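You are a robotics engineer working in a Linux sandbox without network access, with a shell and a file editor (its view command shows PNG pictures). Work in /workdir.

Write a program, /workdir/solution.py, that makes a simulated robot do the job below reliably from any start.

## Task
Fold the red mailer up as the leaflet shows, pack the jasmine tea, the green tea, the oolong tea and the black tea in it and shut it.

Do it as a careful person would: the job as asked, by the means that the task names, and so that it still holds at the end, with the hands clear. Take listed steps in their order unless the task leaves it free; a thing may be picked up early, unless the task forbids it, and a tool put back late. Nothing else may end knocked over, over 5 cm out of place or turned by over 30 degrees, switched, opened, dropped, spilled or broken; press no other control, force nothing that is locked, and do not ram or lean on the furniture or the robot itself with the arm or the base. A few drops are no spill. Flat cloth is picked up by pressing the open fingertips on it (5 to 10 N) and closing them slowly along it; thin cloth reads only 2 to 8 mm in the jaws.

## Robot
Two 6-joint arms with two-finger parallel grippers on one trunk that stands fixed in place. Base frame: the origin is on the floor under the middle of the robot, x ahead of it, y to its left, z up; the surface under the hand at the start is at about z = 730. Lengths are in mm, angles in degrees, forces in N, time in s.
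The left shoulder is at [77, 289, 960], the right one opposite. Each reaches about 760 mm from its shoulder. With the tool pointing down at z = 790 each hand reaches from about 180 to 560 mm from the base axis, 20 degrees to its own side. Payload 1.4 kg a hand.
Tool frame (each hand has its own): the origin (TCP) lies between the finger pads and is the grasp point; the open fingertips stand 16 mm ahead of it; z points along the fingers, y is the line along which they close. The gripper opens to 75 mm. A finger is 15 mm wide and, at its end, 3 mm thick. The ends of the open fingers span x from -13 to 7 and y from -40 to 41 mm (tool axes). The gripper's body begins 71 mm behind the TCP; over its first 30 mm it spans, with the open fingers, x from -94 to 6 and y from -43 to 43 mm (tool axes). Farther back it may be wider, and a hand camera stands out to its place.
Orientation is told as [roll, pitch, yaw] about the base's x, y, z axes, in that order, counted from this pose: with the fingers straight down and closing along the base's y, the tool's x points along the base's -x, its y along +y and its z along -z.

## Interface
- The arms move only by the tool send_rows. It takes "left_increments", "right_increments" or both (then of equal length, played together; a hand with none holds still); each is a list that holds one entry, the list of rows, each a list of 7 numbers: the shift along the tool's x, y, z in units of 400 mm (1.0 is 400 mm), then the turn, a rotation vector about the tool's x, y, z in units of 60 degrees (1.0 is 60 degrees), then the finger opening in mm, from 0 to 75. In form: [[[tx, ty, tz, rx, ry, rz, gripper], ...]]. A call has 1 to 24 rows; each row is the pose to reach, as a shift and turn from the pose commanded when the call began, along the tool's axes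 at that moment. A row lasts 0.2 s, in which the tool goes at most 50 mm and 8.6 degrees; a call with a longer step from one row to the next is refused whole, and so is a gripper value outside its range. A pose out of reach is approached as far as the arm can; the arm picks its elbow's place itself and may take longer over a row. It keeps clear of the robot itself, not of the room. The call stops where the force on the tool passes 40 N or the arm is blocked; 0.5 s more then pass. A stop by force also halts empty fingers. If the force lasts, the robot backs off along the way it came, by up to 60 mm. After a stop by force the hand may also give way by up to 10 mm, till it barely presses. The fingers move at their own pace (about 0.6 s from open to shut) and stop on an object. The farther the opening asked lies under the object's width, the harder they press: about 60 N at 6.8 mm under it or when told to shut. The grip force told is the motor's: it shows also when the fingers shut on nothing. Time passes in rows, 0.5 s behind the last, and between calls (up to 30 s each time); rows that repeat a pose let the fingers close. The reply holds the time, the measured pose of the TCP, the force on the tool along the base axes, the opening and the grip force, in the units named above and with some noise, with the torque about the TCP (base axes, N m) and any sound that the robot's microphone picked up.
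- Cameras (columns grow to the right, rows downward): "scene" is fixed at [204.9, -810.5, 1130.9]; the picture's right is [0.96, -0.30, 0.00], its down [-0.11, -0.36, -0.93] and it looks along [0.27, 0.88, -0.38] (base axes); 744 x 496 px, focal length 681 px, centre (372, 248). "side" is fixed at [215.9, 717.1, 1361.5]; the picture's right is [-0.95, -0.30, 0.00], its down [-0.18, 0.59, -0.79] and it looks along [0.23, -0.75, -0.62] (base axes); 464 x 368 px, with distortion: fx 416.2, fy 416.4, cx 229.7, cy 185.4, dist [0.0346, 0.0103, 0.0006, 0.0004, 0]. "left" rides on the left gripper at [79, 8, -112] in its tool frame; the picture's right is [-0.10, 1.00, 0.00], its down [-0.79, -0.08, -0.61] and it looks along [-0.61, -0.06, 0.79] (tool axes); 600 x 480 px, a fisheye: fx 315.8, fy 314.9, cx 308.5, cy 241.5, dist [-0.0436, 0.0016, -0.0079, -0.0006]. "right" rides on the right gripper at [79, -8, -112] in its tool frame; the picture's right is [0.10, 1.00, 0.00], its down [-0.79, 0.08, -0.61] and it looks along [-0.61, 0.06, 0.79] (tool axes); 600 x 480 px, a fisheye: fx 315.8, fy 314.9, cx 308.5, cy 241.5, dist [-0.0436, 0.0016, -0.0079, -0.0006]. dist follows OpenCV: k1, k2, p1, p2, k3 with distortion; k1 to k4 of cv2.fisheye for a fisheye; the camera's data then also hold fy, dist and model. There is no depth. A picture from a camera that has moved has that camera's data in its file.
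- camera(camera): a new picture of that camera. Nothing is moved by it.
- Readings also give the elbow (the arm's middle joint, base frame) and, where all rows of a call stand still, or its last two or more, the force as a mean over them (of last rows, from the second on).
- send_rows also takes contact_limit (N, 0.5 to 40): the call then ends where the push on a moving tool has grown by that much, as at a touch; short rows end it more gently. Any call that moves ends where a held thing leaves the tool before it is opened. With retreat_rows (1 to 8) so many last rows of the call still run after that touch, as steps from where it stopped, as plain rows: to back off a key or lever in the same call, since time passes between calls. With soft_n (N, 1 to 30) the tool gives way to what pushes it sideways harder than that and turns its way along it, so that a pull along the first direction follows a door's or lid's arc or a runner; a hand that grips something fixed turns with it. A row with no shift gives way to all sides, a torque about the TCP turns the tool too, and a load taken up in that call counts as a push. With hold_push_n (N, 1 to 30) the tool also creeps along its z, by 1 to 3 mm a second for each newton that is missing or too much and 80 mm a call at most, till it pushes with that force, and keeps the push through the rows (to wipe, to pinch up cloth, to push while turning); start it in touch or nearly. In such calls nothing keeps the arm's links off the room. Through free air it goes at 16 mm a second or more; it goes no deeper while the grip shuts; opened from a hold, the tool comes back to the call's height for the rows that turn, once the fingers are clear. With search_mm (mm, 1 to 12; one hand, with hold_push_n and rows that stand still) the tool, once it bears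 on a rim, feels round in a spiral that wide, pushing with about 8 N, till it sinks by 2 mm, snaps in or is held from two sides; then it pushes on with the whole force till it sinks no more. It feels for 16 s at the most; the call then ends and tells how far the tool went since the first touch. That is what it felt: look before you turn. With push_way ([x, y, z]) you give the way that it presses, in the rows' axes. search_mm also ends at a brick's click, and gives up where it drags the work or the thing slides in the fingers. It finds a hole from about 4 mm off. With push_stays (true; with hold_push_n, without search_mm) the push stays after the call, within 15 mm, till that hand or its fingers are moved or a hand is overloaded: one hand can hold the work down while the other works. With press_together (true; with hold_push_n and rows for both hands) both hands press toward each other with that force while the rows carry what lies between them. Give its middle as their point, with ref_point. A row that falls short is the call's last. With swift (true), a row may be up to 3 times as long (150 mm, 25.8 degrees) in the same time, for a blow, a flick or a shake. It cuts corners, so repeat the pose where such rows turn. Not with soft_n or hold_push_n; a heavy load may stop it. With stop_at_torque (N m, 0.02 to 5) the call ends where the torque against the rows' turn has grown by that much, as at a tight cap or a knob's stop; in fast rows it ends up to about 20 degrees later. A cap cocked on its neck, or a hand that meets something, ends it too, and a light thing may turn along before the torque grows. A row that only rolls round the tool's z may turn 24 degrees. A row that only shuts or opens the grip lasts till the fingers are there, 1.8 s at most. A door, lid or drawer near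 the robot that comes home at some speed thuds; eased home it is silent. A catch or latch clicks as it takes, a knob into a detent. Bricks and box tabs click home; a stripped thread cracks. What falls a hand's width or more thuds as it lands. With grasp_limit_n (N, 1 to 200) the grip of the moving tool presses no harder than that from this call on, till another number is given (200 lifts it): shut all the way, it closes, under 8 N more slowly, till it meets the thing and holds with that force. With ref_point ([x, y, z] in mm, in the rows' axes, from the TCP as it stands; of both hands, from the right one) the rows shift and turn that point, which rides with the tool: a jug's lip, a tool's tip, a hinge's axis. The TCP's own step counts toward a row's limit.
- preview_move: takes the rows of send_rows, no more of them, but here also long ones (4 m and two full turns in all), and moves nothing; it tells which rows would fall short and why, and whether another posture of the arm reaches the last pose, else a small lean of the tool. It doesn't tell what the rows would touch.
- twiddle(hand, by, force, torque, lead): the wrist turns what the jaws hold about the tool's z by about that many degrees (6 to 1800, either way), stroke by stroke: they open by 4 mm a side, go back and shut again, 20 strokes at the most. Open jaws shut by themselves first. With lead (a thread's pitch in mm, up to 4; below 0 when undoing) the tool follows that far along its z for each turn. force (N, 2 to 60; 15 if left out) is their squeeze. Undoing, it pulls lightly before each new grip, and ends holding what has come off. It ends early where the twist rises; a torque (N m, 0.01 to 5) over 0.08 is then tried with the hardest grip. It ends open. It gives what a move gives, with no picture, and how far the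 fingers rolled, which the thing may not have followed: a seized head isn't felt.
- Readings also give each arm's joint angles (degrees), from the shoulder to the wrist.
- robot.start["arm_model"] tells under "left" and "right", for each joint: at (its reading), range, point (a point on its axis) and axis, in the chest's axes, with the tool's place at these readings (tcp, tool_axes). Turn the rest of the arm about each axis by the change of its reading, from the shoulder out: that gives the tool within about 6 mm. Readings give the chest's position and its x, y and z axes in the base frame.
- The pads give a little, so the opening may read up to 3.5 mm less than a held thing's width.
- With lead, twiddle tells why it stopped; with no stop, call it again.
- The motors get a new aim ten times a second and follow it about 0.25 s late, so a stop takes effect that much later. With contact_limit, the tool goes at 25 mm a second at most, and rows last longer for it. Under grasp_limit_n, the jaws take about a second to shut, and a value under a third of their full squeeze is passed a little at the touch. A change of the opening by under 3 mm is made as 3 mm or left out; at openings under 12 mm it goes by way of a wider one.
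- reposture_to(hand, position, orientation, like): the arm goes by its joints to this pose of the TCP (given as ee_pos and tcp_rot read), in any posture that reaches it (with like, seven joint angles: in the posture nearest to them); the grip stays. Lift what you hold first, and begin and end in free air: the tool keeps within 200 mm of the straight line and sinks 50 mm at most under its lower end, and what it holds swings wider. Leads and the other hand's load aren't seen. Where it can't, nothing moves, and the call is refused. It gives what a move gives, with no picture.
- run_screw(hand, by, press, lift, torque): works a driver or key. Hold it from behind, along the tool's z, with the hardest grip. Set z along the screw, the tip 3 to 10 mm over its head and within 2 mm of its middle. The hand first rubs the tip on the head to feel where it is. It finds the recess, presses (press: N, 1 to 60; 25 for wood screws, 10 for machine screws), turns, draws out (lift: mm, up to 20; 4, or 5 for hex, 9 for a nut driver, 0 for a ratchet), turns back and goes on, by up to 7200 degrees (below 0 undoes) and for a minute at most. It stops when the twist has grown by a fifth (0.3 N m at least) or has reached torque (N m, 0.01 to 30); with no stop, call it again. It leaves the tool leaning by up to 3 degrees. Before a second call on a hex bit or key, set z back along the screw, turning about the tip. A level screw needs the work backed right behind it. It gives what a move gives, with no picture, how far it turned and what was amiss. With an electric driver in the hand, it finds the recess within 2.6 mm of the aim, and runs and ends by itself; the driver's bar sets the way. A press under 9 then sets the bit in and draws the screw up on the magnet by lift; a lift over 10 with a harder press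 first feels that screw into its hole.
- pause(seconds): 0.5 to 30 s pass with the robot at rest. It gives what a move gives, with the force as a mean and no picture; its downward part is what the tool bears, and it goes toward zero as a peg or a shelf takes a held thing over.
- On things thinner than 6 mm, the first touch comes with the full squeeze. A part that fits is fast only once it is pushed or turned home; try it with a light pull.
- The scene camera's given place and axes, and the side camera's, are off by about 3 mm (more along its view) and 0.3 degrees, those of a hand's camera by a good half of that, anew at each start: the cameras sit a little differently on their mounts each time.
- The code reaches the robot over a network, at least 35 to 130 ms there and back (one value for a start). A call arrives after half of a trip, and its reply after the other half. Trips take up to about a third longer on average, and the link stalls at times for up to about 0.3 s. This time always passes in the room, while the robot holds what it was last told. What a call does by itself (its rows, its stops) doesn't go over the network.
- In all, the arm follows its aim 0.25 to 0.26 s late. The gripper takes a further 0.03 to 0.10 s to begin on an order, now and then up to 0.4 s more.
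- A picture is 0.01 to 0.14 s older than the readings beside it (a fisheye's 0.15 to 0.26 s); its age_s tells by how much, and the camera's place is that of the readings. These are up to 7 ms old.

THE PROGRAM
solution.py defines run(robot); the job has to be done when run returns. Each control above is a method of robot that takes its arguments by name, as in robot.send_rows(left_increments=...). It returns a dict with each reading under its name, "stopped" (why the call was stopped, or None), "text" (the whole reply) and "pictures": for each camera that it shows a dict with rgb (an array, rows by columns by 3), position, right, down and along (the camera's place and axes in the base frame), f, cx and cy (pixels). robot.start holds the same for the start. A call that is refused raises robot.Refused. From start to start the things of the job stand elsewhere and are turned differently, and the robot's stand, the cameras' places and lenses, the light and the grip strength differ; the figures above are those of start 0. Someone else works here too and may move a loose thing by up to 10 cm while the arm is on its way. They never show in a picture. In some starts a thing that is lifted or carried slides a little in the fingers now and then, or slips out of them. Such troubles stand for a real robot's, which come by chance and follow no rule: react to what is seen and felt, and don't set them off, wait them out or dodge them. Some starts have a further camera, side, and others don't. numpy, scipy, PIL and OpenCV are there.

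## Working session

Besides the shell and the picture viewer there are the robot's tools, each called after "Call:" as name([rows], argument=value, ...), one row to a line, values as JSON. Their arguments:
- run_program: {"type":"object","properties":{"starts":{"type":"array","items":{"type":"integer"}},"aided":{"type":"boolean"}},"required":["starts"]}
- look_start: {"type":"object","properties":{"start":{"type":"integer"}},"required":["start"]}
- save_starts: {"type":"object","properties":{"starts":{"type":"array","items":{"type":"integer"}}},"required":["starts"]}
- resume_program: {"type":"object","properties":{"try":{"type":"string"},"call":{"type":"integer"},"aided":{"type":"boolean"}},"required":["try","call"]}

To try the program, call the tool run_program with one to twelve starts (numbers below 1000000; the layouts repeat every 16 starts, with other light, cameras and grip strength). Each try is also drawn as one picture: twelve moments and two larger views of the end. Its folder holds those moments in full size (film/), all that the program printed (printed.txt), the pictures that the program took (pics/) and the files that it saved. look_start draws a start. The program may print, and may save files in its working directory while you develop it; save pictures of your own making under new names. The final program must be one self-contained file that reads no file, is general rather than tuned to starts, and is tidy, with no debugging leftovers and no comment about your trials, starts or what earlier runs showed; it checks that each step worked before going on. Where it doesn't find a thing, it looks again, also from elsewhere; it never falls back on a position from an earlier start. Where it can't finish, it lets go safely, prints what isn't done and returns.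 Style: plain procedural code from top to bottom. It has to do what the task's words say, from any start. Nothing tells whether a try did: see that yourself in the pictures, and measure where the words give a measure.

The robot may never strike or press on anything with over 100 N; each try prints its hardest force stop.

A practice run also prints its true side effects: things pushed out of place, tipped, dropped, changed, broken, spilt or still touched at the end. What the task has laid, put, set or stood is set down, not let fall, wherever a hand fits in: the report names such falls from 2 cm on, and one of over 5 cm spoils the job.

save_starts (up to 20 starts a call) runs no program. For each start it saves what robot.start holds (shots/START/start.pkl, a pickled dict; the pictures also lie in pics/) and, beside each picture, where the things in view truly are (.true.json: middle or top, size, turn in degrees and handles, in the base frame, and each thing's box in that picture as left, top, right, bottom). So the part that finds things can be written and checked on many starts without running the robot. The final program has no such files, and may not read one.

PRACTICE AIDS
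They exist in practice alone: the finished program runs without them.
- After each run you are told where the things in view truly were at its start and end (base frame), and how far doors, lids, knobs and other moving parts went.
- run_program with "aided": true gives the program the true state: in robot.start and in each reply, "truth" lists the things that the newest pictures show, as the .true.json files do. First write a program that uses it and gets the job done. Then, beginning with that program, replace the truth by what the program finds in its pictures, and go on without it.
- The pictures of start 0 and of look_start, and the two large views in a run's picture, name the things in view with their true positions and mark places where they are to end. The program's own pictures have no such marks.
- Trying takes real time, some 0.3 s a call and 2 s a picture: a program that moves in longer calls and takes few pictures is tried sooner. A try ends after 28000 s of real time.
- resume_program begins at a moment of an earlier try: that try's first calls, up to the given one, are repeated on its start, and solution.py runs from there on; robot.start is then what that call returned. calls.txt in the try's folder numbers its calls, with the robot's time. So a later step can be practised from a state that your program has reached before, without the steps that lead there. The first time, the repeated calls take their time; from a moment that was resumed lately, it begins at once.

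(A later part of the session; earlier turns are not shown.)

```bash
cd /workdir && cat src/c_arm.py
```

```text
# ---------------------------------------------------------------- the arms

JOINTS = [0, 1, 3, 4, 5, 6]
STIFFNESS = np.array([80, 80, 80, 10, 10, 10.])
PLAY = np.radians([.18, 0, 0, 0, .13, .1])
SAG = np.radians([0, 0, .1, .3, .1, 0])
FINGER = np.array([(5.5, 14.5), (-1.5, 14.5), (5, 5), (-10, 5), (4, -5), (-8, -5), (-18, -5), (3, -15), (-12, -15), (-26, -15),
                   (2, -27), (-18, -27), (-38, -27), (0, -39), (-25, -39), (-55, -39), (-2, -51), (-25, -51), (-50, -51),
                   (-75, -48), (-95, -51)])
PALM = np.array([(x, y, -76, 16) for x in (-80, -56, -32, -8) for y in (-30, 0, 30)] + [(-72, 0, -98, 18)]
                + [(-44, 0, z, 31) for z in (-100, -125, -150)] + [(15, 0, -122, 8), (45, 0, -122, 8), (85, 0, -120, 22)])


def read_chain(start, h):
    m = start['arm_model'][h]
    chest = rigid(np.round(start['chest position']), square(np.array(start['chest axes']).T))
    axes = np.array(m['axis'])[JOINTS] @ chest[:3, :3].T
    return SimpleNamespace(zero=np.radians(m['at'])[JOINTS], points=apply(chest, m['point'])[JOINTS],
                           axes=axes / norm(axes, axis=1)[:, None],
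                           tool=chest @ rigid(m['tcp'], square(np.array(m['tool_axes']).T)))


def corrected(chain, offsets, base):
    return SimpleNamespace(zero=chain.zero - offsets, points=apply(base, chain.points),
                           axes=chain.axes @ base[:3, :3].T, tool=base @ chain.tool)


def forward(chain, q):
    """Tool pose, and the places and directions of the joint axes."""
    rot, shift, points, axes = np.eye(3), np.zeros(3), [], []
    for axis, point, angle in zip(chain.axes, chain.points, q - chain.zero):
        axes.append(rot @ axis)
        points.append(rot @ point + shift)
        step = rotm(axis, angle)
        shift = shift + rot @ (point - step @ point)
        rot = rot @ step
    return rigid(shift, rot) @ chain.tool, np.array(points), np.array(axes)


def jacobian(chain, q):
    M, points, axes = forward(chain, q)
    return M, np.vstack([np.cross(axes, M[:3, 3] - points).T, axes.T])


def inverse(chain, M, q):
    """Joint angles near q for the tool pose M; None where there are none."""
    weight = np.array([1, 1, 1, 200, 200, 200.])
    for _ in range(30):
        F, J = jacobian(chain, q)
        e = np.r_[M[:3, 3] - F[:3, 3], rotvec(M[:3, :3] @ F[:3, :3].T)] * weight
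        if np.abs(e).max() < .02:
            return q
        J = J * weight[:, None]
        d = np.linalg.solve(J.T @ J + np.eye(6) * 4, J.T @ e)
        q = q + d * min(1, .4 / np.abs(d).max())
    return None


def gravity(chain, q):
    """Torque (N m) of the arm's weight about each joint."""
    M, P, axes = forward(chain, q)
    centres = np.array([(P[1] + P[2]) / 2, (P[2] + P[3]) / 2, P[4], M[:3] @ [-35, 0, -110, 1]])
    masses = np.array([1.2, 1, .8, 1]) * (np.arange(6)[:, None] <= [1, 2, 3, 5])
    return -np.cross(axes, masses @ centres - masses.sum(1)[:, None] * P)[:, 2] / 102


def spare(a, q):
    """Degrees left to the nearest joint limit."""
    return -99 if q is None else np.degrees(np.minimum(q - a.range[:, 0], a.range[:, 1] - q)).min()


def posture(h, M):
    """Joint angles for the true tool pose M, in the arm's usual posture."""
    a = s.arm[h]
    wrist = M[:3] @ [-44, 0, -150, 1] - a.read.points[0]
    q = np.radians([0, 35, 95, 45, 90, 0])
    q[0] = -np.arctan2(wrist[1], wrist[0])
    F, _, axes = forward(a.true, q)
    q[5] = np.clip(rotvec(M[:3, :3] @ F[:3, :3].T) @ axes[5], -2, 2)
    return inverse(a.true, M, q)


def within_limits(h, q):
    """Joint angles that keep the fingertips where q has them, with the wrist turned back from its limits."""
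    a = s.arm[h]
    if spare(a, q) < -12:
        raise Trouble(f'the {h} hand cannot take that pose')
    goal, kept = apply(forward(a.true, q)[0], TIP), np.clip(q, *(a.range + np.radians([4.5, -4.5])).T)
    for _ in range(4 * (kept != q).any()):
        M, points, axes = forward(a.true, kept)
        kept[:3] += np.linalg.solve(np.cross(axes[:3], apply(M, TIP) - points[:3]).T, goal - apply(M, TIP))
    return kept


def hand_balls(gap):
    """Balls (x, y, z, radius) that fill the gripper and its camera, in the tool frame."""
    r = np.minimum((3 + (14.5 - FINGER[:, 1]) * .28) / 2, np.interp(FINGER[:, 0], [-95, -50], [6, 11]))
    rails = [(x, g * max(54 - gap / 2, 30), -78, 8) for x in (-6, -82) for g in (-1, 1)]
    return np.vstack([np.c_[FINGER[:, 0], g * (gap / 2 + r), FINGER[:, 1], r] for g in (-1, 1)] + [PALM, rails])


def arm_balls(chain, q, gap):
    M, P, axes = forward(chain, q)
    hand = hand_balls(gap)
    out = axes[4] * np.sign(axes[4] @ (P[4] - P[5]))
    links = [(*(P[4] + out * k), 31) for k in (-35, -5, 20)] + [(*((P[3] + P[4]) / 2), 35)]
    links += [(*(P[3] + (P[2] - P[3]) * k), 42) for k in np.linspace(0, 1, 6)]
    return np.vstack([np.c_[apply(M, hand[:, :3]), hand[:, 3]], links])


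def balls_now(h):
    a = s.arm[h]
    return arm_balls(a.true, a.q, a.gap)


def ball_gap(A, B):
    return (norm(A[:, None, :3] - B[None, :, :3], axis=2) - A[:, None, 3] - B[None, :, 3]).min()


def room(balls, other, folds):
    """Distances from an arm to the other arm, the robot's stand, the leaflet, the table, the mailer and the teas."""
    p, r = balls[:, :3], balls[:, 3]
    height = p[:, 2] - s.table
    out = {'arm': ball_gap(balls, other) - 10,
           'stand': (np.hypot(np.maximum(p[:, 0] - 170, 0), np.maximum(p[:, 2] - 850, 0)) - r).min(),
           'leaflet': (s.far + .4 * height - p[:, 0] - r).min(),
           'table': (height - r).min(),
           'mailer': (card_distance(apply(inv(s.box), p), folds) - r).min()}
    for name, place in s.teas.items():
        out[name] = (norm(np.maximum(np.abs(apply(inv(place), p) - [0, 0, 10]) - TEA / 2, 0), axis=1) - r).min()
    return out


def ease(h, poses, gap=40, but=None):
    """How well an arm takes these poses: the least of the degrees to a joint's limit and the mm to anything in the way."""
    a, q, least = s.arm[h], None, 99
    for M in poses:
        q = posture(h, M) if q is None else inverse(a.true, M, q)
        if spare(a, q) < 0:
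            return -99
        gaps = room(arm_balls(a.true, q, gap), np.zeros((1, 4)), np.eye(4)[None])
        least = min(least, spare(a, q), np.degrees(q[2]) - 38, gaps['stand'], gaps['leaflet'],
                    *(gaps[name] + 9 for name in s.teas if name != but))
    return least


# ---------------------------------------------------------------- talking to the robot

def reading(reply, h):
    rot = Rotation.from_euler('xyz', reply[h + '_tcp_rot'], degrees=True).as_matrix()
    return rigid(reply[h + '_ee_pos'], rot @ DOWN)


def camera_pose(picture):
    return rigid(picture['position'], square(np.stack([picture[k] for k in ('right', 'down', 'along')], 1)))


def note(reply):
    """Keep the reply, and where the joints truly stand, with their play and sag."""
    s.reply = reply
    s.heard += reply['text'].lower().count('click')
    for h, a in s.arm.items():
        rough = np.radians(reply[h + '_joint angles'])[JOINTS]
        q = inverse(a.read, reading(reply, h), rough)
        q = rough if q is None else q
        a.play = np.clip(a.play - (q - a.motors), -PLAY, PLAY)
        a.motors = q
        a.q = q + a.play + SAG * gravity(a.read, q)


def call(name, **arguments):
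    try:
        reply = getattr(s.robot, name)(**arguments)
    except s.robot.Refused as refusal:
        raise Trouble(f'{name} was refused: {refusal}')
    if name != 'camera':
        note(reply)
    return reply


def tool(h):
    return forward(s.arm[h].true, s.arm[h].q)[0]


def tip(h, point=TIP):
    """Where a point of the tool is, in the mailer's frame."""
    return apply(inv(s.box) @ tool(h), point)


def rest(h, lift=0):
    """Drop the push of a hand and make its commanded pose known again."""
    a = s.arm[h]
    M = rigid([0, 0, lift]) @ reading(s.reply, h)
    call('reposture_to', hand=h, position=M[:3, 3].tolist(),
         orientation=Rotation.from_matrix(M[:3, :3] @ DOWN).as_euler('xyz', degrees=True).tolist())
    a.command, a.aim, a.aim_q, a.force, a.way, a.lost = M, tool(h), a.q, np.zeros(3), np.zeros(6), False


def begin(robot):
    start = robot.start
    s.robot, s.arm, s.heard, s.table, s.angles, s.teas, s.sightings = robot, {}, 0, 730., {}, {}, []
    s.far, s.curled, s.latched, s.packed = 650, set(), set(), set()
    s.fixed = {c: camera_pose(p) for c, p in start['pictures'].items() if c not in HANDS}
    for h in HANDS:
        chain, mount = read_chain(start, h), inv(reading(start, h)) @ camera_pose(start['pictures'][h])
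        s.arm[h] = SimpleNamespace(read=chain, true=chain, range=np.radians(start['arm_model'][h]['range'])[JOINTS],
                                   motors=np.radians(start[h + '_joint angles'])[JOINTS], play=np.zeros(6),
                                   gap=start[h + '_finger_gap'], lever=TIP, holds=None, told_mount=mount, mount=mount)
    note(start)
    for h in HANDS:
        rest(h)


def send(plans, **options):
    """Turn planned joint angles into rows and send them."""
    poses = [{h: (forward(s.arm[h].read, row.told)[0], row.gap) for h, row in zip(plans, rows)} for rows in zip(*plans.values())]
    while poses:
        rows, last = [], {h: s.arm[h].command for h in plans}
        for i, pose in enumerate(poses):
            parts = int(max(max(np.divide(apart(last[h], pose[h][0]), (48, 8.3))) for h in plans)) + 1
            rows += [(i + (k + 1) // parts, {h: (between(last[h], M, (k + 1) / parts), gap) for h, (M, gap) in pose.items()})
                     for k in range(parts)]
            last = {h: pose[h][0] for h in plans}
        rows, arguments = rows[:24], {}
        for h in plans:
            steps = [(inv(s.arm[h].command) @ row[h][0], row[h][1]) for _, row in rows]
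            arguments[h + '_increments'] = [[[*(D[:3, 3] / 400).tolist(), *(np.degrees(rotvec(D)) / 60).tolist(), float(gap)]
                                             for D, gap in steps]]
        reply = call('send_rows', **arguments, **options)
        parted = re.search(r'stopped in row (\d+).*left the tool', reply['text'])
        done, end = rows[min(int(parted[1]), len(rows)) - 1 if parted else -1]
        for h in plans:
            s.arm[h].command, s.arm[h].gap = end[h][0], end[h][1]
        idle = {h: a.command for h, a in s.arm.items() if h not in plans and a.force.any()}
        if reply['stopped']:
            for h, a in s.arm.items():
                a.command = reading(reply, h)
        if 'short by' in reply['text'] or reply['stopped'] and (not parted or any(s.arm[h].holds for h in plans)):
            for h in plans:
                s.arm[h].lost = True
            raise Trouble(f"the move ended early: {reply['stopped'] or 'out of reach'}")
        for h, M in idle.items() if parted else ():
            send({h: [SimpleNamespace(told=inverse(s.arm[h].read, M, s.arm[h].motors), gap=s.arm[h].gap)]})
        poses = poses[min(done, len(poses) - 1) if parted else done:]


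def plan(h, path, gaps=None, forces=None, hold=1, lever=None, against=None):
    """Commands that lead the tool through true poses. They run ahead by the joints' friction, by the forces wanted at
    the tool's point lever, and by what it takes to withstand the pushes (place, force) listed in against."""
    a = s.arm[h]
    count = len(path)
    lever = a.lever if lever is None else lever

    def per_row(value, now):
        value = np.array(now if value is None else value, float)
        if value.ndim == np.ndim(now):
            value = np.linspace(now, value, count + 1)[1:]
        return list(value) + [value[-1]] * (count + hold - len(value))

    q, rows = a.aim_q, []
    since, way = q if a.force.any() else a.q, a.way
    for i, (M, gap, force) in enumerate(zip(list(path) + [path[-1]] * hold, per_row(gaps, a.gap), per_row(forces, a.force))):
        q = within_limits(h, inverse(a.true, M, q))
        moving = np.abs(q - since) > np.radians(.12)
        way = np.where(moving, np.sign(q - since), way * (.6 if i < count else 1))
        since = np.where(moving, q, since)
        load = gravity(a.true, q)
        friction = np.radians([.4, .35, .3, .9, .95, 1] + np.abs(load) * [0, .1, .11, .25, 1, 0])
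        wrench = np.r_[force, np.cross(M[:3, :3] @ lever, force)]
        if against:
            place, push = against[min(i, count - 1)]
            wrench -= np.r_[push, np.cross(place - M[:3, 3], push)]
        told = q - SAG * load + way * (friction + PLAY) + jacobian(a.true, q)[1].T @ wrench / 1000 / STIFFNESS
        told = np.clip(told, *(a.range + np.radians([1.3, -1.3])).T)
        rows.append(SimpleNamespace(aim=M, q=q, told=told, gap=gap, force=force, lever=lever, way=way))
    return rows


def play(plans, **options):
    """Run the plans of one hand or of both."""
    for i in range(len(next(iter(plans.values())))):
        true, told = [], []
        for h, a in s.arm.items():
            row = plans[h][i] if h in plans else SimpleNamespace(q=a.q, told=a.motors, gap=a.gap)
            true.append(arm_balls(a.true, row.q, row.gap))
            told.append(arm_balls(a.read, row.told, row.gap))
        if min(ball_gap(*true), ball_gap(*told) + 15) < 3:
            raise Trouble('the hands would meet')
    send(plans, **options)
    for h, rows in plans.items():
        a, end = s.arm[h], rows[-1]
        a.aim, a.aim_q, a.force, a.lever, a.way = end.aim, end.q, end.force, end.lever, end.way


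def follow(h, path, gaps=None, forces=None, hold=1, lever=None, **options):
    play({h: plan(h, path, gaps, forces, hold, lever)}, **options)


def go(h, *poses, step=30, gap=None, force=None, hold=1, **options):
    """Straight moves through the poses, at most step mm to a row."""
    path, A = [], s.arm[h].aim
    for B in poses:
        count = int(max(np.divide(apart(A, B), (step, 6)))) + 1
        path += [between(A, B, (i + 1) / count) for i in range(count)]
        A = B
    follow(h, path, gap, force, hold, **options)


def backed(M, back=0, up=0):
    """The tool pose M drawn back along the fingers and lifted."""
    return rigid([0, 0, up]) @ M @ rigid([0, 0, -back])


def travel(h, M, gap=None, hold=2):
    """A free move to M by way of the joints, round whatever is known to be in the way."""
    a = s.arm[h]
    gap = a.gap if gap is None else gap
    other, folds = balls_now(OTHER[h]), folded(s.angles)
    first, last = a.aim_q, within_limits(h, posture(h, M))
    if norm(first - last) < .01 and gap == a.gap:
        return

    def free(q):
        balls = arm_balls(a.true, q, max(gap, a.gap, 46 * bool(a.holds)))
        if a.holds:
            corners = apply(forward(a.true, q)[0] @ inv(a.holds[1]), [(x, y, 10) for x in (-13, 13) for y in (-25, 0, 25)])
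            balls = np.vstack([balls, np.c_[corners, np.full(6, 12)]])
        return np.array(list(room(balls, other, folds).values()))

    def leg(p, q, step):
        count = int(max(np.divide(apart(forward(a.true, p)[0], forward(a.true, q)[0]), (step, step / 6)).max(),
                        np.degrees(np.abs(q - p).max()) * 6 / step)) + 1
        return list(np.linspace(p, q, count + 1)[1:])

    ends = [(forward(a.true, q)[0], free(q)) for q in (first, last)]

    def passable(p, q):
        for k in leg(p, q, 18)[::-1]:
            here = forward(a.true, k)[0]
            need = np.minimum(20, np.min([gaps - 2 + .1 * apart(end, here)[0] for end, gaps in ends], 0))
            if (free(k) < need).any():
                return False
        return True

    def detours(end):
        poses = [backed(end, back, up) for back, up in ((0, 30), (40, 0), (20, 60), (80, 0), (50, 110), (120, 40), (0, 170))]
        return [q for q in (posture(h, P) for P in poses) if spare(a, q) > 4]

    route = [first, last]
    if not passable(first, last):
        outs = [first] + [q for q in detours(ends[0][0]) if passable(first, q)]
        ins = [last] + [q for q in detours(ends[1][0]) if passable(q, last)]
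        pairs = sorted(((p, q) for p in outs for q in ins), key=lambda pq: norm(pq[0] - first) + norm(pq[1] - last))
        route = next(([first, p, q, last] for p, q in pairs if passable(p, q)), None)
        for height in (900, 970):
            for y in (150, 300, 420):
                via = posture(h, rigid([360, SIDE[h] * y, height], turn(Y, -20) @ DOWN)) if route is None else None
                p = None if via is None else next((p for p in outs if passable(p, via)), None)
                q = None if p is None else next((q for q in ins if passable(via, q)), None)
                route = route if q is None else [first, p, via, q, last]
        if route is None:
            raise Trouble(f'no free way for the {h} hand')
    joints = [k for p, q in zip(route, route[1:]) if p is not q for k in leg(p, q, 40) + [q]]
    follow(h, [forward(a.true, q)[0] for q in joints], gap, np.zeros(3), hold)


def attitude(h, yaw=0, pitch=0, lean=0):
    """Yaw turns the fingers' sloping side inward, pitch points them toward that side, lean points them inward."""
    return turn(Z, -SIDE[h] * yaw) @ turn(Y, -pitch) @ turn(X, -SIDE[h] * lean)


def at(p, rot, point=TIP, frame=None):
    """The tool pose that has the given point of the tool at p of the mailer's frame."""
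    rot = rot @ DOWN
    return (s.box if frame is None else frame) @ rigid(np.array(p, float) - rot @ point, rot)


def pointing(azimuth, tilt, spin=0):
    """The fingers tilted from straight down toward an azimuth, after a spin about the vertical."""
    return turn(Z, azimuth) @ turn(Y, -tilt) @ turn(Z, spin - azimuth)



def grasp(name, along, reach, slant=0, toe=1):
    """The tool round a panel of the flat blank: the tips reach mm from its crease, the fingers slanted along the crease."""
    _, p, d, _ = PANELS[name]
    d = np.array([*d, 0.])
    e = np.abs(np.cross(Z, d))
    x, z = -toe * (e * cos(slant) + d * sin(slant)), e * sin(slant) - d * cos(slant)
    rot = np.stack([x, np.cross(z, x), z], 1)
    return rigid([*p, 1] + d * reach + e * along - rot @ TIP, rot)
```

```bash
cd /workdir && cat src/d_see.py
```

```text
# ---------------------------------------------------------------- seeing

def lens(picture, slope):
    """Distance from the picture's centre, in focal lengths, of a ray at this angle from the axis."""
    k = picture.get('dist')
    if picture.get('model') == 'fisheye':
        t = slope ** 2
        return slope * (1 + t * (k[0] + t * (k[1] + t * (k[2] + t * k[3]))))
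    r = np.tan(np.minimum(slope, 1.2))
    return r if k is None else r * (1 + r ** 2 * (k[0] + r ** 2 * (k[1] + r ** 2 * k[4])))


def project(picture, camera, points):
    q = (points - camera[:3, 3]) @ camera[:3, :3]
    r = np.hypot(q[..., 0], q[..., 1]) + 1e-9
    scale = lens(picture, np.minimum(np.arctan2(r, q[..., 2]), 1.5)) / r
    return q[..., :2] * scale[..., None] * [picture['f'], picture.get('fy', picture['f'])] + [picture['cx'], picture['cy']]


def sample(image, pixels, outside=0):
    pixels = np.clip(pixels, -50, 2000).astype(np.float32)
    return cv2.remap(image, pixels[..., 0], pixels[..., 1], cv2.INTER_LINEAR, borderValue=outside)


def in_view(picture, pixels):
    height, width = picture['rgb'].shape[:2]
    inside = (pixels > 6).all(-1) & (pixels < [width - 7, height - 7]).all(-1)
    return inside & ((norm(pixels - [picture['cx'], picture['cy']], axis=-1) < 290) | (picture.get('model') != 'fisheye'))


def hidden(eye, points, balls, margin):
    """Which of the points the balls hide from the eye."""
    ray = points - eye
    length = norm(ray, axis=1)[:, None]
    centre = balls[:, :3] - eye
    along = ray / length @ centre.T
    near = norm(centre, axis=1)
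    size = balls[:, 3] * 1.3 + margin + near * .02
    return ((near > size + 25) & (along > 0) & (along < length + balls[:, 3]) & (near ** 2 - along ** 2 < size ** 2)).any(1)


def snap(name, picture=None):
    """A picture with its camera's true pose, its redness, and the balls of the arms that may hide things."""
    picture = picture or call('camera', camera=name)['pictures'][name]
    rgb = picture['rgb'].astype(np.float32)
    red, green = rgb[..., 0], rgb[..., 1]
    camera = tool(name) @ s.arm[name].mount if name in HANDS else s.fixed[name]
    return SimpleNamespace(name=name, picture=picture, camera=camera, rgb=rgb, strength=red - 1.2 * green,
                           red=np.clip(((red - green) / (red + green + 8) - .2) / .22, 0, 1),
                           balls=np.vstack([balls_now(h) for h in HANDS]))


def cast(eye, rays, folds):
    """How far each ray runs (in lengths of itself) till it meets card; all in the mailer's frame."""
    origin = ((eye - folds[:, :3, 3])[:, None] @ folds[:, :3, :3])
    way = rays[None] @ folds[:, :3, :3]
    run = (1 - origin[..., 2]) / np.where(np.abs(way[..., 2]) < 1e-9, 1e-9, way[..., 2])
    i = np.clip(origin[..., :2] + way[..., :2] * run[..., None] + 450.5, 0, 899).astype(int)
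    met = (LABEL[i[..., 0], i[..., 1]] == np.arange(len(folds))[:, None]) & (run > 0)
    return np.where(met, run, np.inf).min(0)


def rim_in(folds, panel, points):
    return np.einsum('nij,nj->ni', folds[panel, :3, :3], points) + folds[panel, :3, 3]


def visible_rims(view, camera, box, folds):
    """The rim points that this view should show, as outlines against the background or as cut edges before other card."""
    local = inv(box) @ camera
    eye, axes = local[:3, 3], folds[RIM_PANEL, :3, :3]
    place = rim_in(folds, RIM_PANEL, RIM_POINT)
    ray = place - eye
    depth = norm(ray, axis=1)[:, None]
    outward = np.einsum('nij,nj->ni', axes, RIM_NORMAL)
    across = np.cross(ray, np.cross(outward, axes[:, :, 2]))
    across /= norm(across, axis=1)[:, None] + 1e-9
    across *= np.where((across * outward).sum(1) < 0, -1, 1)[:, None] * depth / view.picture['f']
    facing = -(ray * axes[:, :, 2]).sum(1) / depth[:, 0]
    behind = np.minimum(cast(eye, ray + 4 * across, folds), cast(eye, ray + 8 * across, folds))
    seen = (cast(eye, ray, folds) > 1 - 3 / depth[:, 0]) & in_view(view.picture, project(view.picture, local, place))
    seen &= ~hidden(camera[:3, 3], apply(box, place), view.balls, 2)
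    outline = seen & np.isinf(behind) & np.isfinite(cast(eye, ray - 4 * across, folds))
    ridge = seen & ~outline & RIM_CUT & (behind > 1 + 8 / depth[:, 0]) & (-(ray * outward).sum(1) > .4 * depth[:, 0])
    ridge &= depth[:, 0] < 1.1 * view.picture['f']
    k = np.flatnonzero(outline | ridge)
    points = RIM_POINT[k] + (np.sign(facing[k]) * outline[k])[:, None] * Z
    pixels = project(view.picture, local, rim_in(folds, RIM_PANEL[k], points))
    along = project(view.picture, local, place[k] + np.cross(outward, axes[:, :, 2])[k]) - project(view.picture, local, place[k])
    normal = along[:, ::-1] * [1, -1] / (norm(along, axis=1)[:, None] + 1e-9)
    normal *= np.sign(((project(view.picture, local, place[k] + across[k]) - project(view.picture, local, place[k])) * normal).sum(1))[:, None]
    return SimpleNamespace(panel=RIM_PANEL[k], points=points, pixels=pixels, normal=normal, ridge=ridge[k],
                           spacing=np.minimum(1, norm(along, axis=1)))


def match_rims(view, rims, reach):
    """Search up to reach pixels across each rim for where it really is."""
    steps = np.arange(-reach - 3, reach + 3.1, .5)
    across = rims.pixels[:, None] + rims.normal[:, None] * steps[None, :, None]
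    red, strength = sample(view.red, across), sample(view.strength, across)
    inside, outside = strength[:, :-12], strength[:, 12:]
    drop = (strength[:, 4:-8] - strength[:, 8:-4]) / (np.abs(inside) + 10) * red[:, :-12] * (1 - np.minimum(red[:, 10:-2], red[:, 12:]))
    dip = (np.minimum(inside, outside) - strength[:, 6:-6]) / (np.abs(inside + outside) / 2 + 10) * red[:, :-12] * red[:, 12:]
    score = np.where(rims.ridge[:, None], dip, drop)
    best = (score * np.exp(-.5 * (steps[6:-6] / reach) ** 2)).argmax(1)
    rows = np.arange(len(best))
    near = np.clip(best[:, None] + np.arange(-2, 3), 0, score.shape[1] - 1)
    weight = np.maximum(score[rows[:, None], near], 0) ** 2 + 1e-9
    rims.found = score[rows, best] > .14
    rims.target = rims.pixels + rims.normal * ((steps[6:-6][near] * weight).sum(1) / weight.sum(1))[:, None]


def fit_mailer(views, box, angles, place_sd, angle_sd, camera_sd, reaches):
    """Fit the mailer's place, the named crease angles and a small error of each camera to the rims in the pictures."""
    names = list(angle_sd)
    sd = np.r_[place_sd, [angle_sd[n] for n in names], np.tile(np.repeat(camera_sd, 3) * np.repeat([1, np.pi / 180], 3), len(views))]
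    shared = 3 + len(names)

    def state(x):
        x = x * sd
        return (rigid([x[0], x[1], 0]) @ box @ rigid([0, 0, 0], turn(Z, x[2])),
                {**angles, **{n: angles.get(n, 0) + d for n, d in zip(names, x[3:])}},
                [v.camera @ twist(x[shared + 6 * i:shared + 6 * i + 6]) for i, v in enumerate(views)])

    def misses(x):
        place, bent, cameras = state(x)
        folds = folded(bent)
        return np.concatenate([((project(v.picture, inv(place) @ c, rim_in(folds, r.panel, r.points)) - r.target) * r.normal).sum(1)
                               for v, c, r in zip(views, cameras, rims)])

    x = np.zeros(len(sd))
    for reach in reaches:
        place, bent, cameras = state(x)
        rims = [visible_rims(v, c, place, folded(bent)) for v, c in zip(views, cameras)]
        scale = np.concatenate([np.full(len(r.panel), reach if v.name in HANDS else max(3, reach / 2)) for v, r in zip(views, rims)])
        if len(scale) < 10:
            return SimpleNamespace(box=box, angles=angles, cameras=cameras, quality=0, count=0, cov=np.diag(sd ** 2), sd=angle_sd, agree={})
        for v, r in zip(views, rims):
            r.found, r.target = np.zeros(0, bool), np.zeros((0, 2))
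            if len(r.panel):
                match_rims(v, r, reach if v.name in HANDS else max(3, reach // 2))
        found, spacing, panel = (np.concatenate([getattr(r, key) for r in rims]) for key in ('found', 'spacing', 'panel'))
        e = misses(x)
        J = np.stack([(misses(x + d) - e) / 1e-3 for d in np.eye(len(x)) * 1e-3], 1)
        change = np.zeros(len(x))
        for _ in range(6):
            left = e + J @ change
            weight = found * spacing / ((scale / 3) ** 2 + left ** 2) / 2
            H = J.T @ (J * weight[:, None]) + np.eye(len(x))
            change = -np.linalg.solve(H, J.T @ (weight * e) + x)
        x = x + change
    place, bent, cameras = state(x)
    good = found & (np.abs(misses(x)) < 2)
    cov = inv(H) * np.outer(sd, sd)
    return SimpleNamespace(box=place, angles=bent, cameras=cameras, quality=good.mean(), count=good.sum(), cov=cov,
                           sd={n: cov[3 + i, 3 + i] ** .5 for i, n in enumerate(names)},
                           agree={n: (good[panel == k].sum(), (panel == k).sum()) for k, n in enumerate(NAMES)})


def top_view(view, image, corner, shape, step):
    """An image of a view laid out on a level grid that begins at corner; NaN where the view does not show it."""
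    grid = corner + step * np.stack([*np.indices(shape), np.zeros(shape)], -1)
    pixels = project(view.picture, view.camera, grid)
    out = sample(image, pixels)
    coarse = grid[::3, ::3]
    covered = hidden(view.camera[:3, 3], coarse.reshape(-1, 3), view.balls, 4).reshape(coarse.shape[:2])
    out[~in_view(view.picture, pixels) | covered.repeat(3, 0).repeat(3, 1)[:shape[0], :shape[1]]] = np.nan
    return out


def find_blank(views):
    """The place of the flat blank that explains most of the red in the views, and the share of it that is seen."""
    votes = np.array([top_view(v, v.red * 2 - 1, (0, -720, s.table), (240, 360), 4) for v in views])
    votes = (np.nansum(votes, 0) / np.maximum(1, np.isfinite(votes).sum(0))).astype(np.float32)
    shape = (LABEL < 255) - .7 * ((LABEL == 255) & (FAR.min(0) < 24))
    best = (-1, None)
    for angle in range(0, 360, 4):
        offsets = np.stack(np.meshgrid(*[np.arange(-80, 81.) * 4] * 2, indexing='ij'), -1) @ turn(Z, angle)[:2, :2]
        i = np.clip(offsets + 450.5, 0, 899).astype(int)
        score = cv2.filter2D(votes, -1, shape[i[..., 0], i[..., 1]].astype(np.float32), borderType=cv2.BORDER_CONSTANT)[45:165]
        row, column = np.unravel_index(score.argmax(), score.shape)
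        if score.max() > best[0]:
            best = (score.max(), on_table((row + 45) * 4, column * 4 - 720, angle))
    return best[1], best[0] * 16 / np.abs(shape).sum()


def tint(rgb):
    """Red and blue against green, and brightness, as logarithms."""
    r, g, b = np.moveaxis(np.log(rgb + 6), -1, 0)
    return np.stack([r - g, b - g, g], -1)


def tea_likeness(view, name):
    """For each pixel, how much it looks like the top of that tea rather than like the table or anything else."""
    if not hasattr(view, 'tint'):
        view.tint = tint(cv2.GaussianBlur(view.rgb, (0, 0), .8))
        wood = top_view(view, view.tint, (250, -320, s.table), (55, 100), 8).reshape(-1, 3)
        wood = wood[(wood[:, 0] - wood[:, 1] > .2) & (wood[:, 0] > 0) & (wood[:, 0] < .45) & (wood[:, 2] > 3.9)]
        view.tint -= np.median(wood, 0) if len(wood) > 30 else (.17, -.31, 4.8)
        view.tint[..., 2] = np.maximum(view.tint[..., 2], -1.3)
    tea, table = (np.exp(-.5 * (((view.tint - mean) / spread) ** 2).sum(-1)) for mean, spread in (TEA_TINT[name], TABLE_TINT))
    return (tea / (tea + table + .04)).astype(np.float32)


def match_tea(name, views, middle, span, step, yaws):
    """The best place for a tea within span of middle (a point under it), and how well it fits there, from 0 to 1."""
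    pad, half = int(90 / step), np.array(span) // step
    corner = middle + [*(-(pad + half) * step), TEA[2]]
    maps = [top_view(v, tea_likeness(v, name), corner, 2 * (pad + half) + 1, step) for v in views]
    best = (-9, None)
    for yaw in yaws:
        outline = (TEA[:2] / 2 * [(1, 1), (-1, 1), (-1, -1), (1, -1)]) @ turn(Z, yaw)[:2, :2].T
        total, seen = 0, 0
        for view, likeness in zip(views, maps):
            toward = view.camera[:3, 3] - middle
            top, whole = np.zeros((2, 2 * pad + 1, 2 * pad + 1), np.uint8)
            for mask, points in ((top, outline), (whole, np.vstack([outline, outline + toward[:2] * TEA[2] / toward[2]]))):
                cv2.fillConvexPoly(mask, cv2.convexHull(np.int32((points[:, ::-1] / step + pad) * 16)), 1, shift=4)
            ring = (cv2.distanceTransform(1 - whole, cv2.DIST_L2, 3) * step < 13) & (whole == 0)
            weight = np.float32(top / top.sum() - ring / ring.sum())
            total += cv2.matchTemplate(np.nan_to_num(likeness - .5), weight, cv2.TM_CCORR)
            seen += cv2.matchTemplate(np.float32(np.isfinite(likeness)), np.abs(weight) / 2, cv2.TM_CCORR)
        score = total / np.maximum(seen, .8) * (1 - .25 * np.exp(-seen))
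        i = np.unravel_index(score.argmax(), score.shape)
        if score[i] > best[0]:
            best = (score[i], rigid(middle + step * np.array([*(i - half), 0]), turn(Z, yaw)))
    return best[1], best[0]


def find_tea(name, views, middle, span):
    place, _ = match_tea(name, views, np.array(middle, float), span, 4, range(0, 180, 15))
    return match_tea(name, views, place[:3, 3], (12, 12), 1, heading(place) + np.arange(-16, 17, 2))


def sight(name):
    """Measure where a camera is over the flat blank, for the calibration."""
    view = snap(name)
    known = sum(seen[0] == name for seen in s.sightings) > 1 or name not in HANDS
    fit = fit_mailer([view], s.box, {}, (.01, .01, .01), {}, (10, 4), (16, 10, 6, 4, 3) if known else (44, 36, 28, 20, 14, 10, 6, 4, 3))
    if fit.quality < .7 or fit.count < 70:
        return False
    noise = np.diag(np.repeat([.6, .003], 3) ** 2) + fit.cov[3:, 3:]
    s.sightings.append((name, s.arm[name].q if name in HANDS else camera_pose(view.picture), inv(s.box) @ fit.cameras[0],
                        inv(np.linalg.cholesky(noise))))
    return True


def calibrate():
    """Joint offsets, base and camera mount of each arm, the fixed cameras and the blank's place, from all sightings."""
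    sd = np.r_[[.035] * 6, [2] * 3, [.007] * 3, [1.5] * 3, [.003] * 3]

    def model(h, x):
        a, x = s.arm[h], x * sd
        foot = rigid(a.read.points[0])
        return corrected(a.read, x[:6], foot @ twist(x[6:12]) @ inv(foot)), a.told_mount @ twist(x[12:])

    def place(x):
        return rigid(x[36:39]) @ s.box @ rigid([0, 0, 0], turn(Z, x[39]))

    def errors(x):
        models = {L: model(L, x[:18]), R: model(R, x[18:36])}
        out = [x[:36], x[36:] / 20]
        for name, where, seen, whiten in s.sightings:
            told = forward(models[name][0], where)[0] @ models[name][1] if name in HANDS else where
            D = inv(place(x) @ seen) @ told
            e = np.r_[D[:3, 3], rotvec(D)]
            out.append(whiten @ e if name in HANDS else e / [4, 4, 8, .007, .007, .007])
        return np.concatenate(out)

    x = least_squares(errors, np.zeros(40), loss='soft_l1', f_scale=2, ftol=1e-4).x
    s.box = place(x)
    s.table = s.box[2, 3]
    for h, part in zip(HANDS, (x[:18], x[18:36])):
        a = s.arm[h]
        a.true, a.mount = model(h, part)
        a.aim = forward(a.true, a.aim_q)[0]
    for name, _, seen, _ in s.sightings:
        if name not in HANDS:
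            s.fixed[name] = s.box @ seen
    return np.abs(errors(x)[40:]).max()
```

```bash
cd /workdir && cat src/e_job.py
```

```text
# ---------------------------------------------------------------- basic moves

def bend(name):
    return s.angles.get(name, 0)


def opening(h):
    return s.reply[h + '_finger_gap']


def aimed(h, azimuth, tilt, spin):
    """An attitude given for the left hand, mirrored for the right."""
    return pointing(SIDE[h] * azimuth, tilt, SIDE[h] * spin)


def park(h):
    travel(h, rigid([330, SIDE[h] * 230, 1010], turn(Y, -25) @ turn(X, -SIDE[h] * 10) @ DOWN))


def grip(h, force):
    """Shut the jaws with that force, wait till they stand still, and tell their opening."""
    go(h, s.arm[h].aim, gap=[0], hold=2, grasp_limit_n=force)
    for _ in range(5):
        before = opening(h)
        call('pause', seconds=.5)
        if before - opening(h) < .5:
            break
    return opening(h)


def survey(hands, unsure=None, place=(4, 4, 2)):
    """Look, and bring the mailer's place and the named creases (name: how unsure) up to date."""
    fit = fit_mailer([snap(c) for c in (*s.fixed, *hands)], s.box, s.angles, place, unsure or {}, (1, .3), (12, 8, 6, 4, 3))
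    s.box, s.angles = fit.box, fit.angles
    return fit


def lever_pose(foot, inward, rot, roll, gap, up=0):
    """The hand with its inner fingertip on foot, rolled about that tip so that the outer finger rises."""
    side = np.sign((rot @ DOWN)[:, 1] @ inward)
    return at(np.array([*foot[:2], 2 + up]), turn(np.cross(Z, inward), roll) @ rot, (5, side * gap / 2, 16))


def wrench(h, foot, inward, width, rot, rolls):
    """Crease a flat flap with one hand: a fingertip pins the card at foot and the other finger lifts the flap's edge."""
    side = np.sign((rot @ DOWN)[:, 1] @ inward)
    foot, shift = np.array([*foot, 0.]), np.zeros(3)

    def pose(roll, gap, up=0):
        return lever_pose(foot + shift, inward, rot, roll, gap, up)

    travel(h, pose(0, 72, 25), 72)
    for top in rolls:
        for _ in range(3):
            go(h, pose(-1.6, 72, -1), step=8, gap=[72])
            go(h, pose(-1.6, 72), force=-20 * Z, lever=(2, side * 28, 16), hold=2)
            miss = (tip(h, (5, side * 36, 16)) - foot) * [1, 1, 0]
            if abs(miss @ inward) < 3 and norm(miss) < 9:
                break
            shift -= miss * .8
            go(h, pose(0, 72, 6), force=[np.zeros(3)])
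        go(h, pose(-1.6, width), gap=[0], lever=(2, side * 28, 16), hold=5, grasp_limit_n=8)
        roll = 0
        for wanted in (top / 2, top):
            gap = opening(h)
            if gap > .55 * width:
                roll = wanted
                go(h, pose(roll, gap), lever=(5, side * gap / 2, 16), hold=0)
        trace('top', h, (5, side * (opening(h) / 2 + 1), 16))
        go(h, pose(roll, 72, 3), gap=[72], force=np.zeros(3), hold=2)
        shift -= miss * .8
        go(h, pose(0, 72, 6), hold=0)
    go(h, pose(-10, 72, 55), hold=2)


def sprung(most):
    """Where a crease comes to rest after it has been bent that far."""
    return max(0, .58 * (most - 15))


def arc(name, along, radius, keys, point=TIP):
    """Tool poses that lead a point of the tool along a panel's outer face as it turns; keys are (angle, attitude)."""
    _, p, d, _ = PANELS[name]
    spot = np.array([*p, -1.]) + np.array([*d, 0]) * radius + np.abs([d[1], d[0], 0]) * along
    poses, forces = [], []
    for (a, A), (b, B) in zip(keys, keys[1:]):
        count = int(max(abs(b - a) / 11, np.degrees(norm(rotvec(A.T @ B))) / 6)) + 1
        for t in np.arange(len(poses) > 0, count + 1) / count:
            angle = a + (b - a) * t
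            C = carried(name, {**s.angles, name: angle})
            spring = max(0, angle - max(bend(name), sprung(max(k for k, _ in keys) if b < a else angle)))
            poses.append(at(apply(C, spot), A @ unrotvec(rotvec(A.T @ B) * t), point))
            forces.append(s.box[:3, :3] @ C[:3, 2] * CREASE[name.split()[-1]] * (spring + min(spring, 15)) / radius)
    return poses, forces


def push(h, poses, forces, point=TIP, hold=0):
    """Lead a point of the tool along poses with these forces, while a hand that holds the mailer braces against them."""
    plans, other = {h: plan(h, poses, forces=forces, lever=point, hold=hold)}, s.arm[OTHER[h]]
    if other.holds:
        pushes = [(apply(M, point), force * [1, 1, 0]) for M, force in zip(poses, forces)]
        plans[OTHER[h]] = plan(OTHER[h], [other.aim] * len(poses), hold=hold, against=pushes)
    play(plans)


def lead(h, poses, forces, point=TIP):
    """Push along poses, and every few rows shift the path by what the finger has lagged. Tells the last shift."""
    shift = np.zeros(3)
    for rows in np.array_split(np.arange(len(poses)), (len(poses) + 2) // 3) + [[-1]]:
        push(h, [rigid(shift) @ poses[i] for i in rows], [forces[i] for i in rows], point, hold=1)
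        lag = apply(poses[rows[-1]], point) - apply(tool(h), point)
        shift += .8 * lag
        shift *= min(1, 20 / norm(shift))
    return shift


def overfold(h, name, along, radius, keys, point=TIP):
    """Push a panel over with a fingertip, far enough for its crease to stay upright, and let it come back."""
    poses, forces = arc(name, along, radius, keys, point)
    top = int(np.argmax(norm(forces, axis=1))) + 1
    shift = lead(h, poses[:top], forces[:top], point)
    trace('over', h, point)
    push(h, [rigid(shift * k) @ M for k, M in zip(np.linspace(.7, 0, len(poses) - top), poses[top:])], forces[top:], point)
    s.angles[name] = max(bend(name), sprung(max(k for k, _ in keys)))


def sweep(h, name, along, radius, table):
    """Bring the shut fingers behind a flap from its free edge and overfold it; the table holds (angle, *attitude)."""
    angles, attitudes = zip(*[(row[0], aimed(h, *row[1:])) for row in table])
    start = max(angles[0], min(bend(name), 80) - 20)
    k = max(1, np.searchsorted(angles[:np.argmax(angles)], start + 1))
    first = between(rigid(0, attitudes[k - 1]), rigid(0, attitudes[k]), (start - angles[k - 1]) / (angles[k] - angles[k - 1]))
    keys = [(start, first[:3, :3]), *zip(angles[k:], attitudes[k:])]
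    inside, outside = (arc(name, along, r, keys)[0][0] for r in (radius, 62))
    travel(h, backed(outside, 10, 10), 0)
    go(h, outside, inside, step=12)
    overfold(h, name, along, radius, keys)
    go(h, backed(s.arm[h].aim, 55, 10), force=np.zeros(3), hold=2)


def mixed(first, last, t):
    return {n: first.get(n, 0) * (1 - t) + last.get(n, first.get(n, 0)) * t for n in {**first, **last}}


def clear_of_table(M, gap, height=8):
    """The tool pose M, lifted so far that the open hand keeps that height above the table."""
    balls = hand_balls(gap)
    return backed(M, up=max(0, s.table + height - (apply(M, balls[:, :3])[:, 2] - balls[:, 3]).min()))


def take(h, name, G, angles=None, way=None, gap=30, force=40):
    """Bring the open jaws round a panel, along the fingers or from the given way, and grip it with its creases at angles."""
    angles = {**s.angles, **(angles or {})}
    M = s.box @ carried(name, angles) @ G
    inside = clear_of_table(M, gap)
    outside = backed(inside, 40) if way is None else rigid(s.box[:3, :3] @ way) @ inside
    travel(h, backed(outside, up=15), gap)
    go(h, backed(outside, up=3), inside, step=10, hold=2)
    grip(h, force)
    go(h, M, hold=1)
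    trace('took', h)
    if not .7 < opening(h) < 12:
        raise Trouble(f'the {h} hand has missed the {name}')
    s.angles = angles
    s.arm[h].holds = name, G


def held_path(h, angles, box, count):
    name, G = s.arm[h].holds
    return [between(s.box, box, t) @ carried(name, mixed(s.angles, angles, t)) @ G for t in np.arange(1, count + 1) / count]


def swing(hands, angles, box=None, hold=1, down=0):
    """Bend creases to these angles, and slide the mailer to box, by the panels that the hands hold."""
    box = s.box if box is None else box
    count = int(max(sum(abs(v - bend(n)) for n, v in angles.items()) / 7, *np.divide(apart(s.box, box), (20, 4)))) + 1
    play({h: plan(h, held_path(h, angles, box, count), forces=[-Z * down], hold=hold, lever=(0, 0, 0)) for h in hands})
    s.box = box
    s.angles.update(angles)
    trace('swung', hands[0])


def anchor(h, force=9):
    """Press the side that the hand holds down on the table."""
    go(h, s.arm[h].aim, force=-Z * force, lever=(2, 0, 42), hold=2)


def regrip(h, G, force):
    """Loosen the jaws, turn them on the panel to the grasp G and grip again."""
    name = s.arm[h].holds[0]
    s.arm[h].holds = None
    go(h, s.arm[h].aim, gap=[14], hold=0)
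    B = s.box @ carried(name, s.angles) @ G
    shift = rigid(TIP)
    follow(h, [between(s.arm[h].aim @ shift, B @ shift, t) @ inv(shift) for t in np.arange(1, 9) / 8])
    if grip(h, force) < .7:
        raise Trouble(f'the {h} hand has lost the {name}')
    s.arm[h].holds = name, G


def let_go(h, gap=30, back=45, up=10):
    """Stop pushing, open the jaws and draw them back."""
    a = s.arm[h]
    a.holds = None
    if a.force.any():
        go(h, a.aim, force=np.zeros(3), hold=1)
    go(h, a.aim, gap=[gap], hold=0)
    go(h, backed(a.aim, back, up), step=15, hold=1)


def trace(*what):
    pass
```

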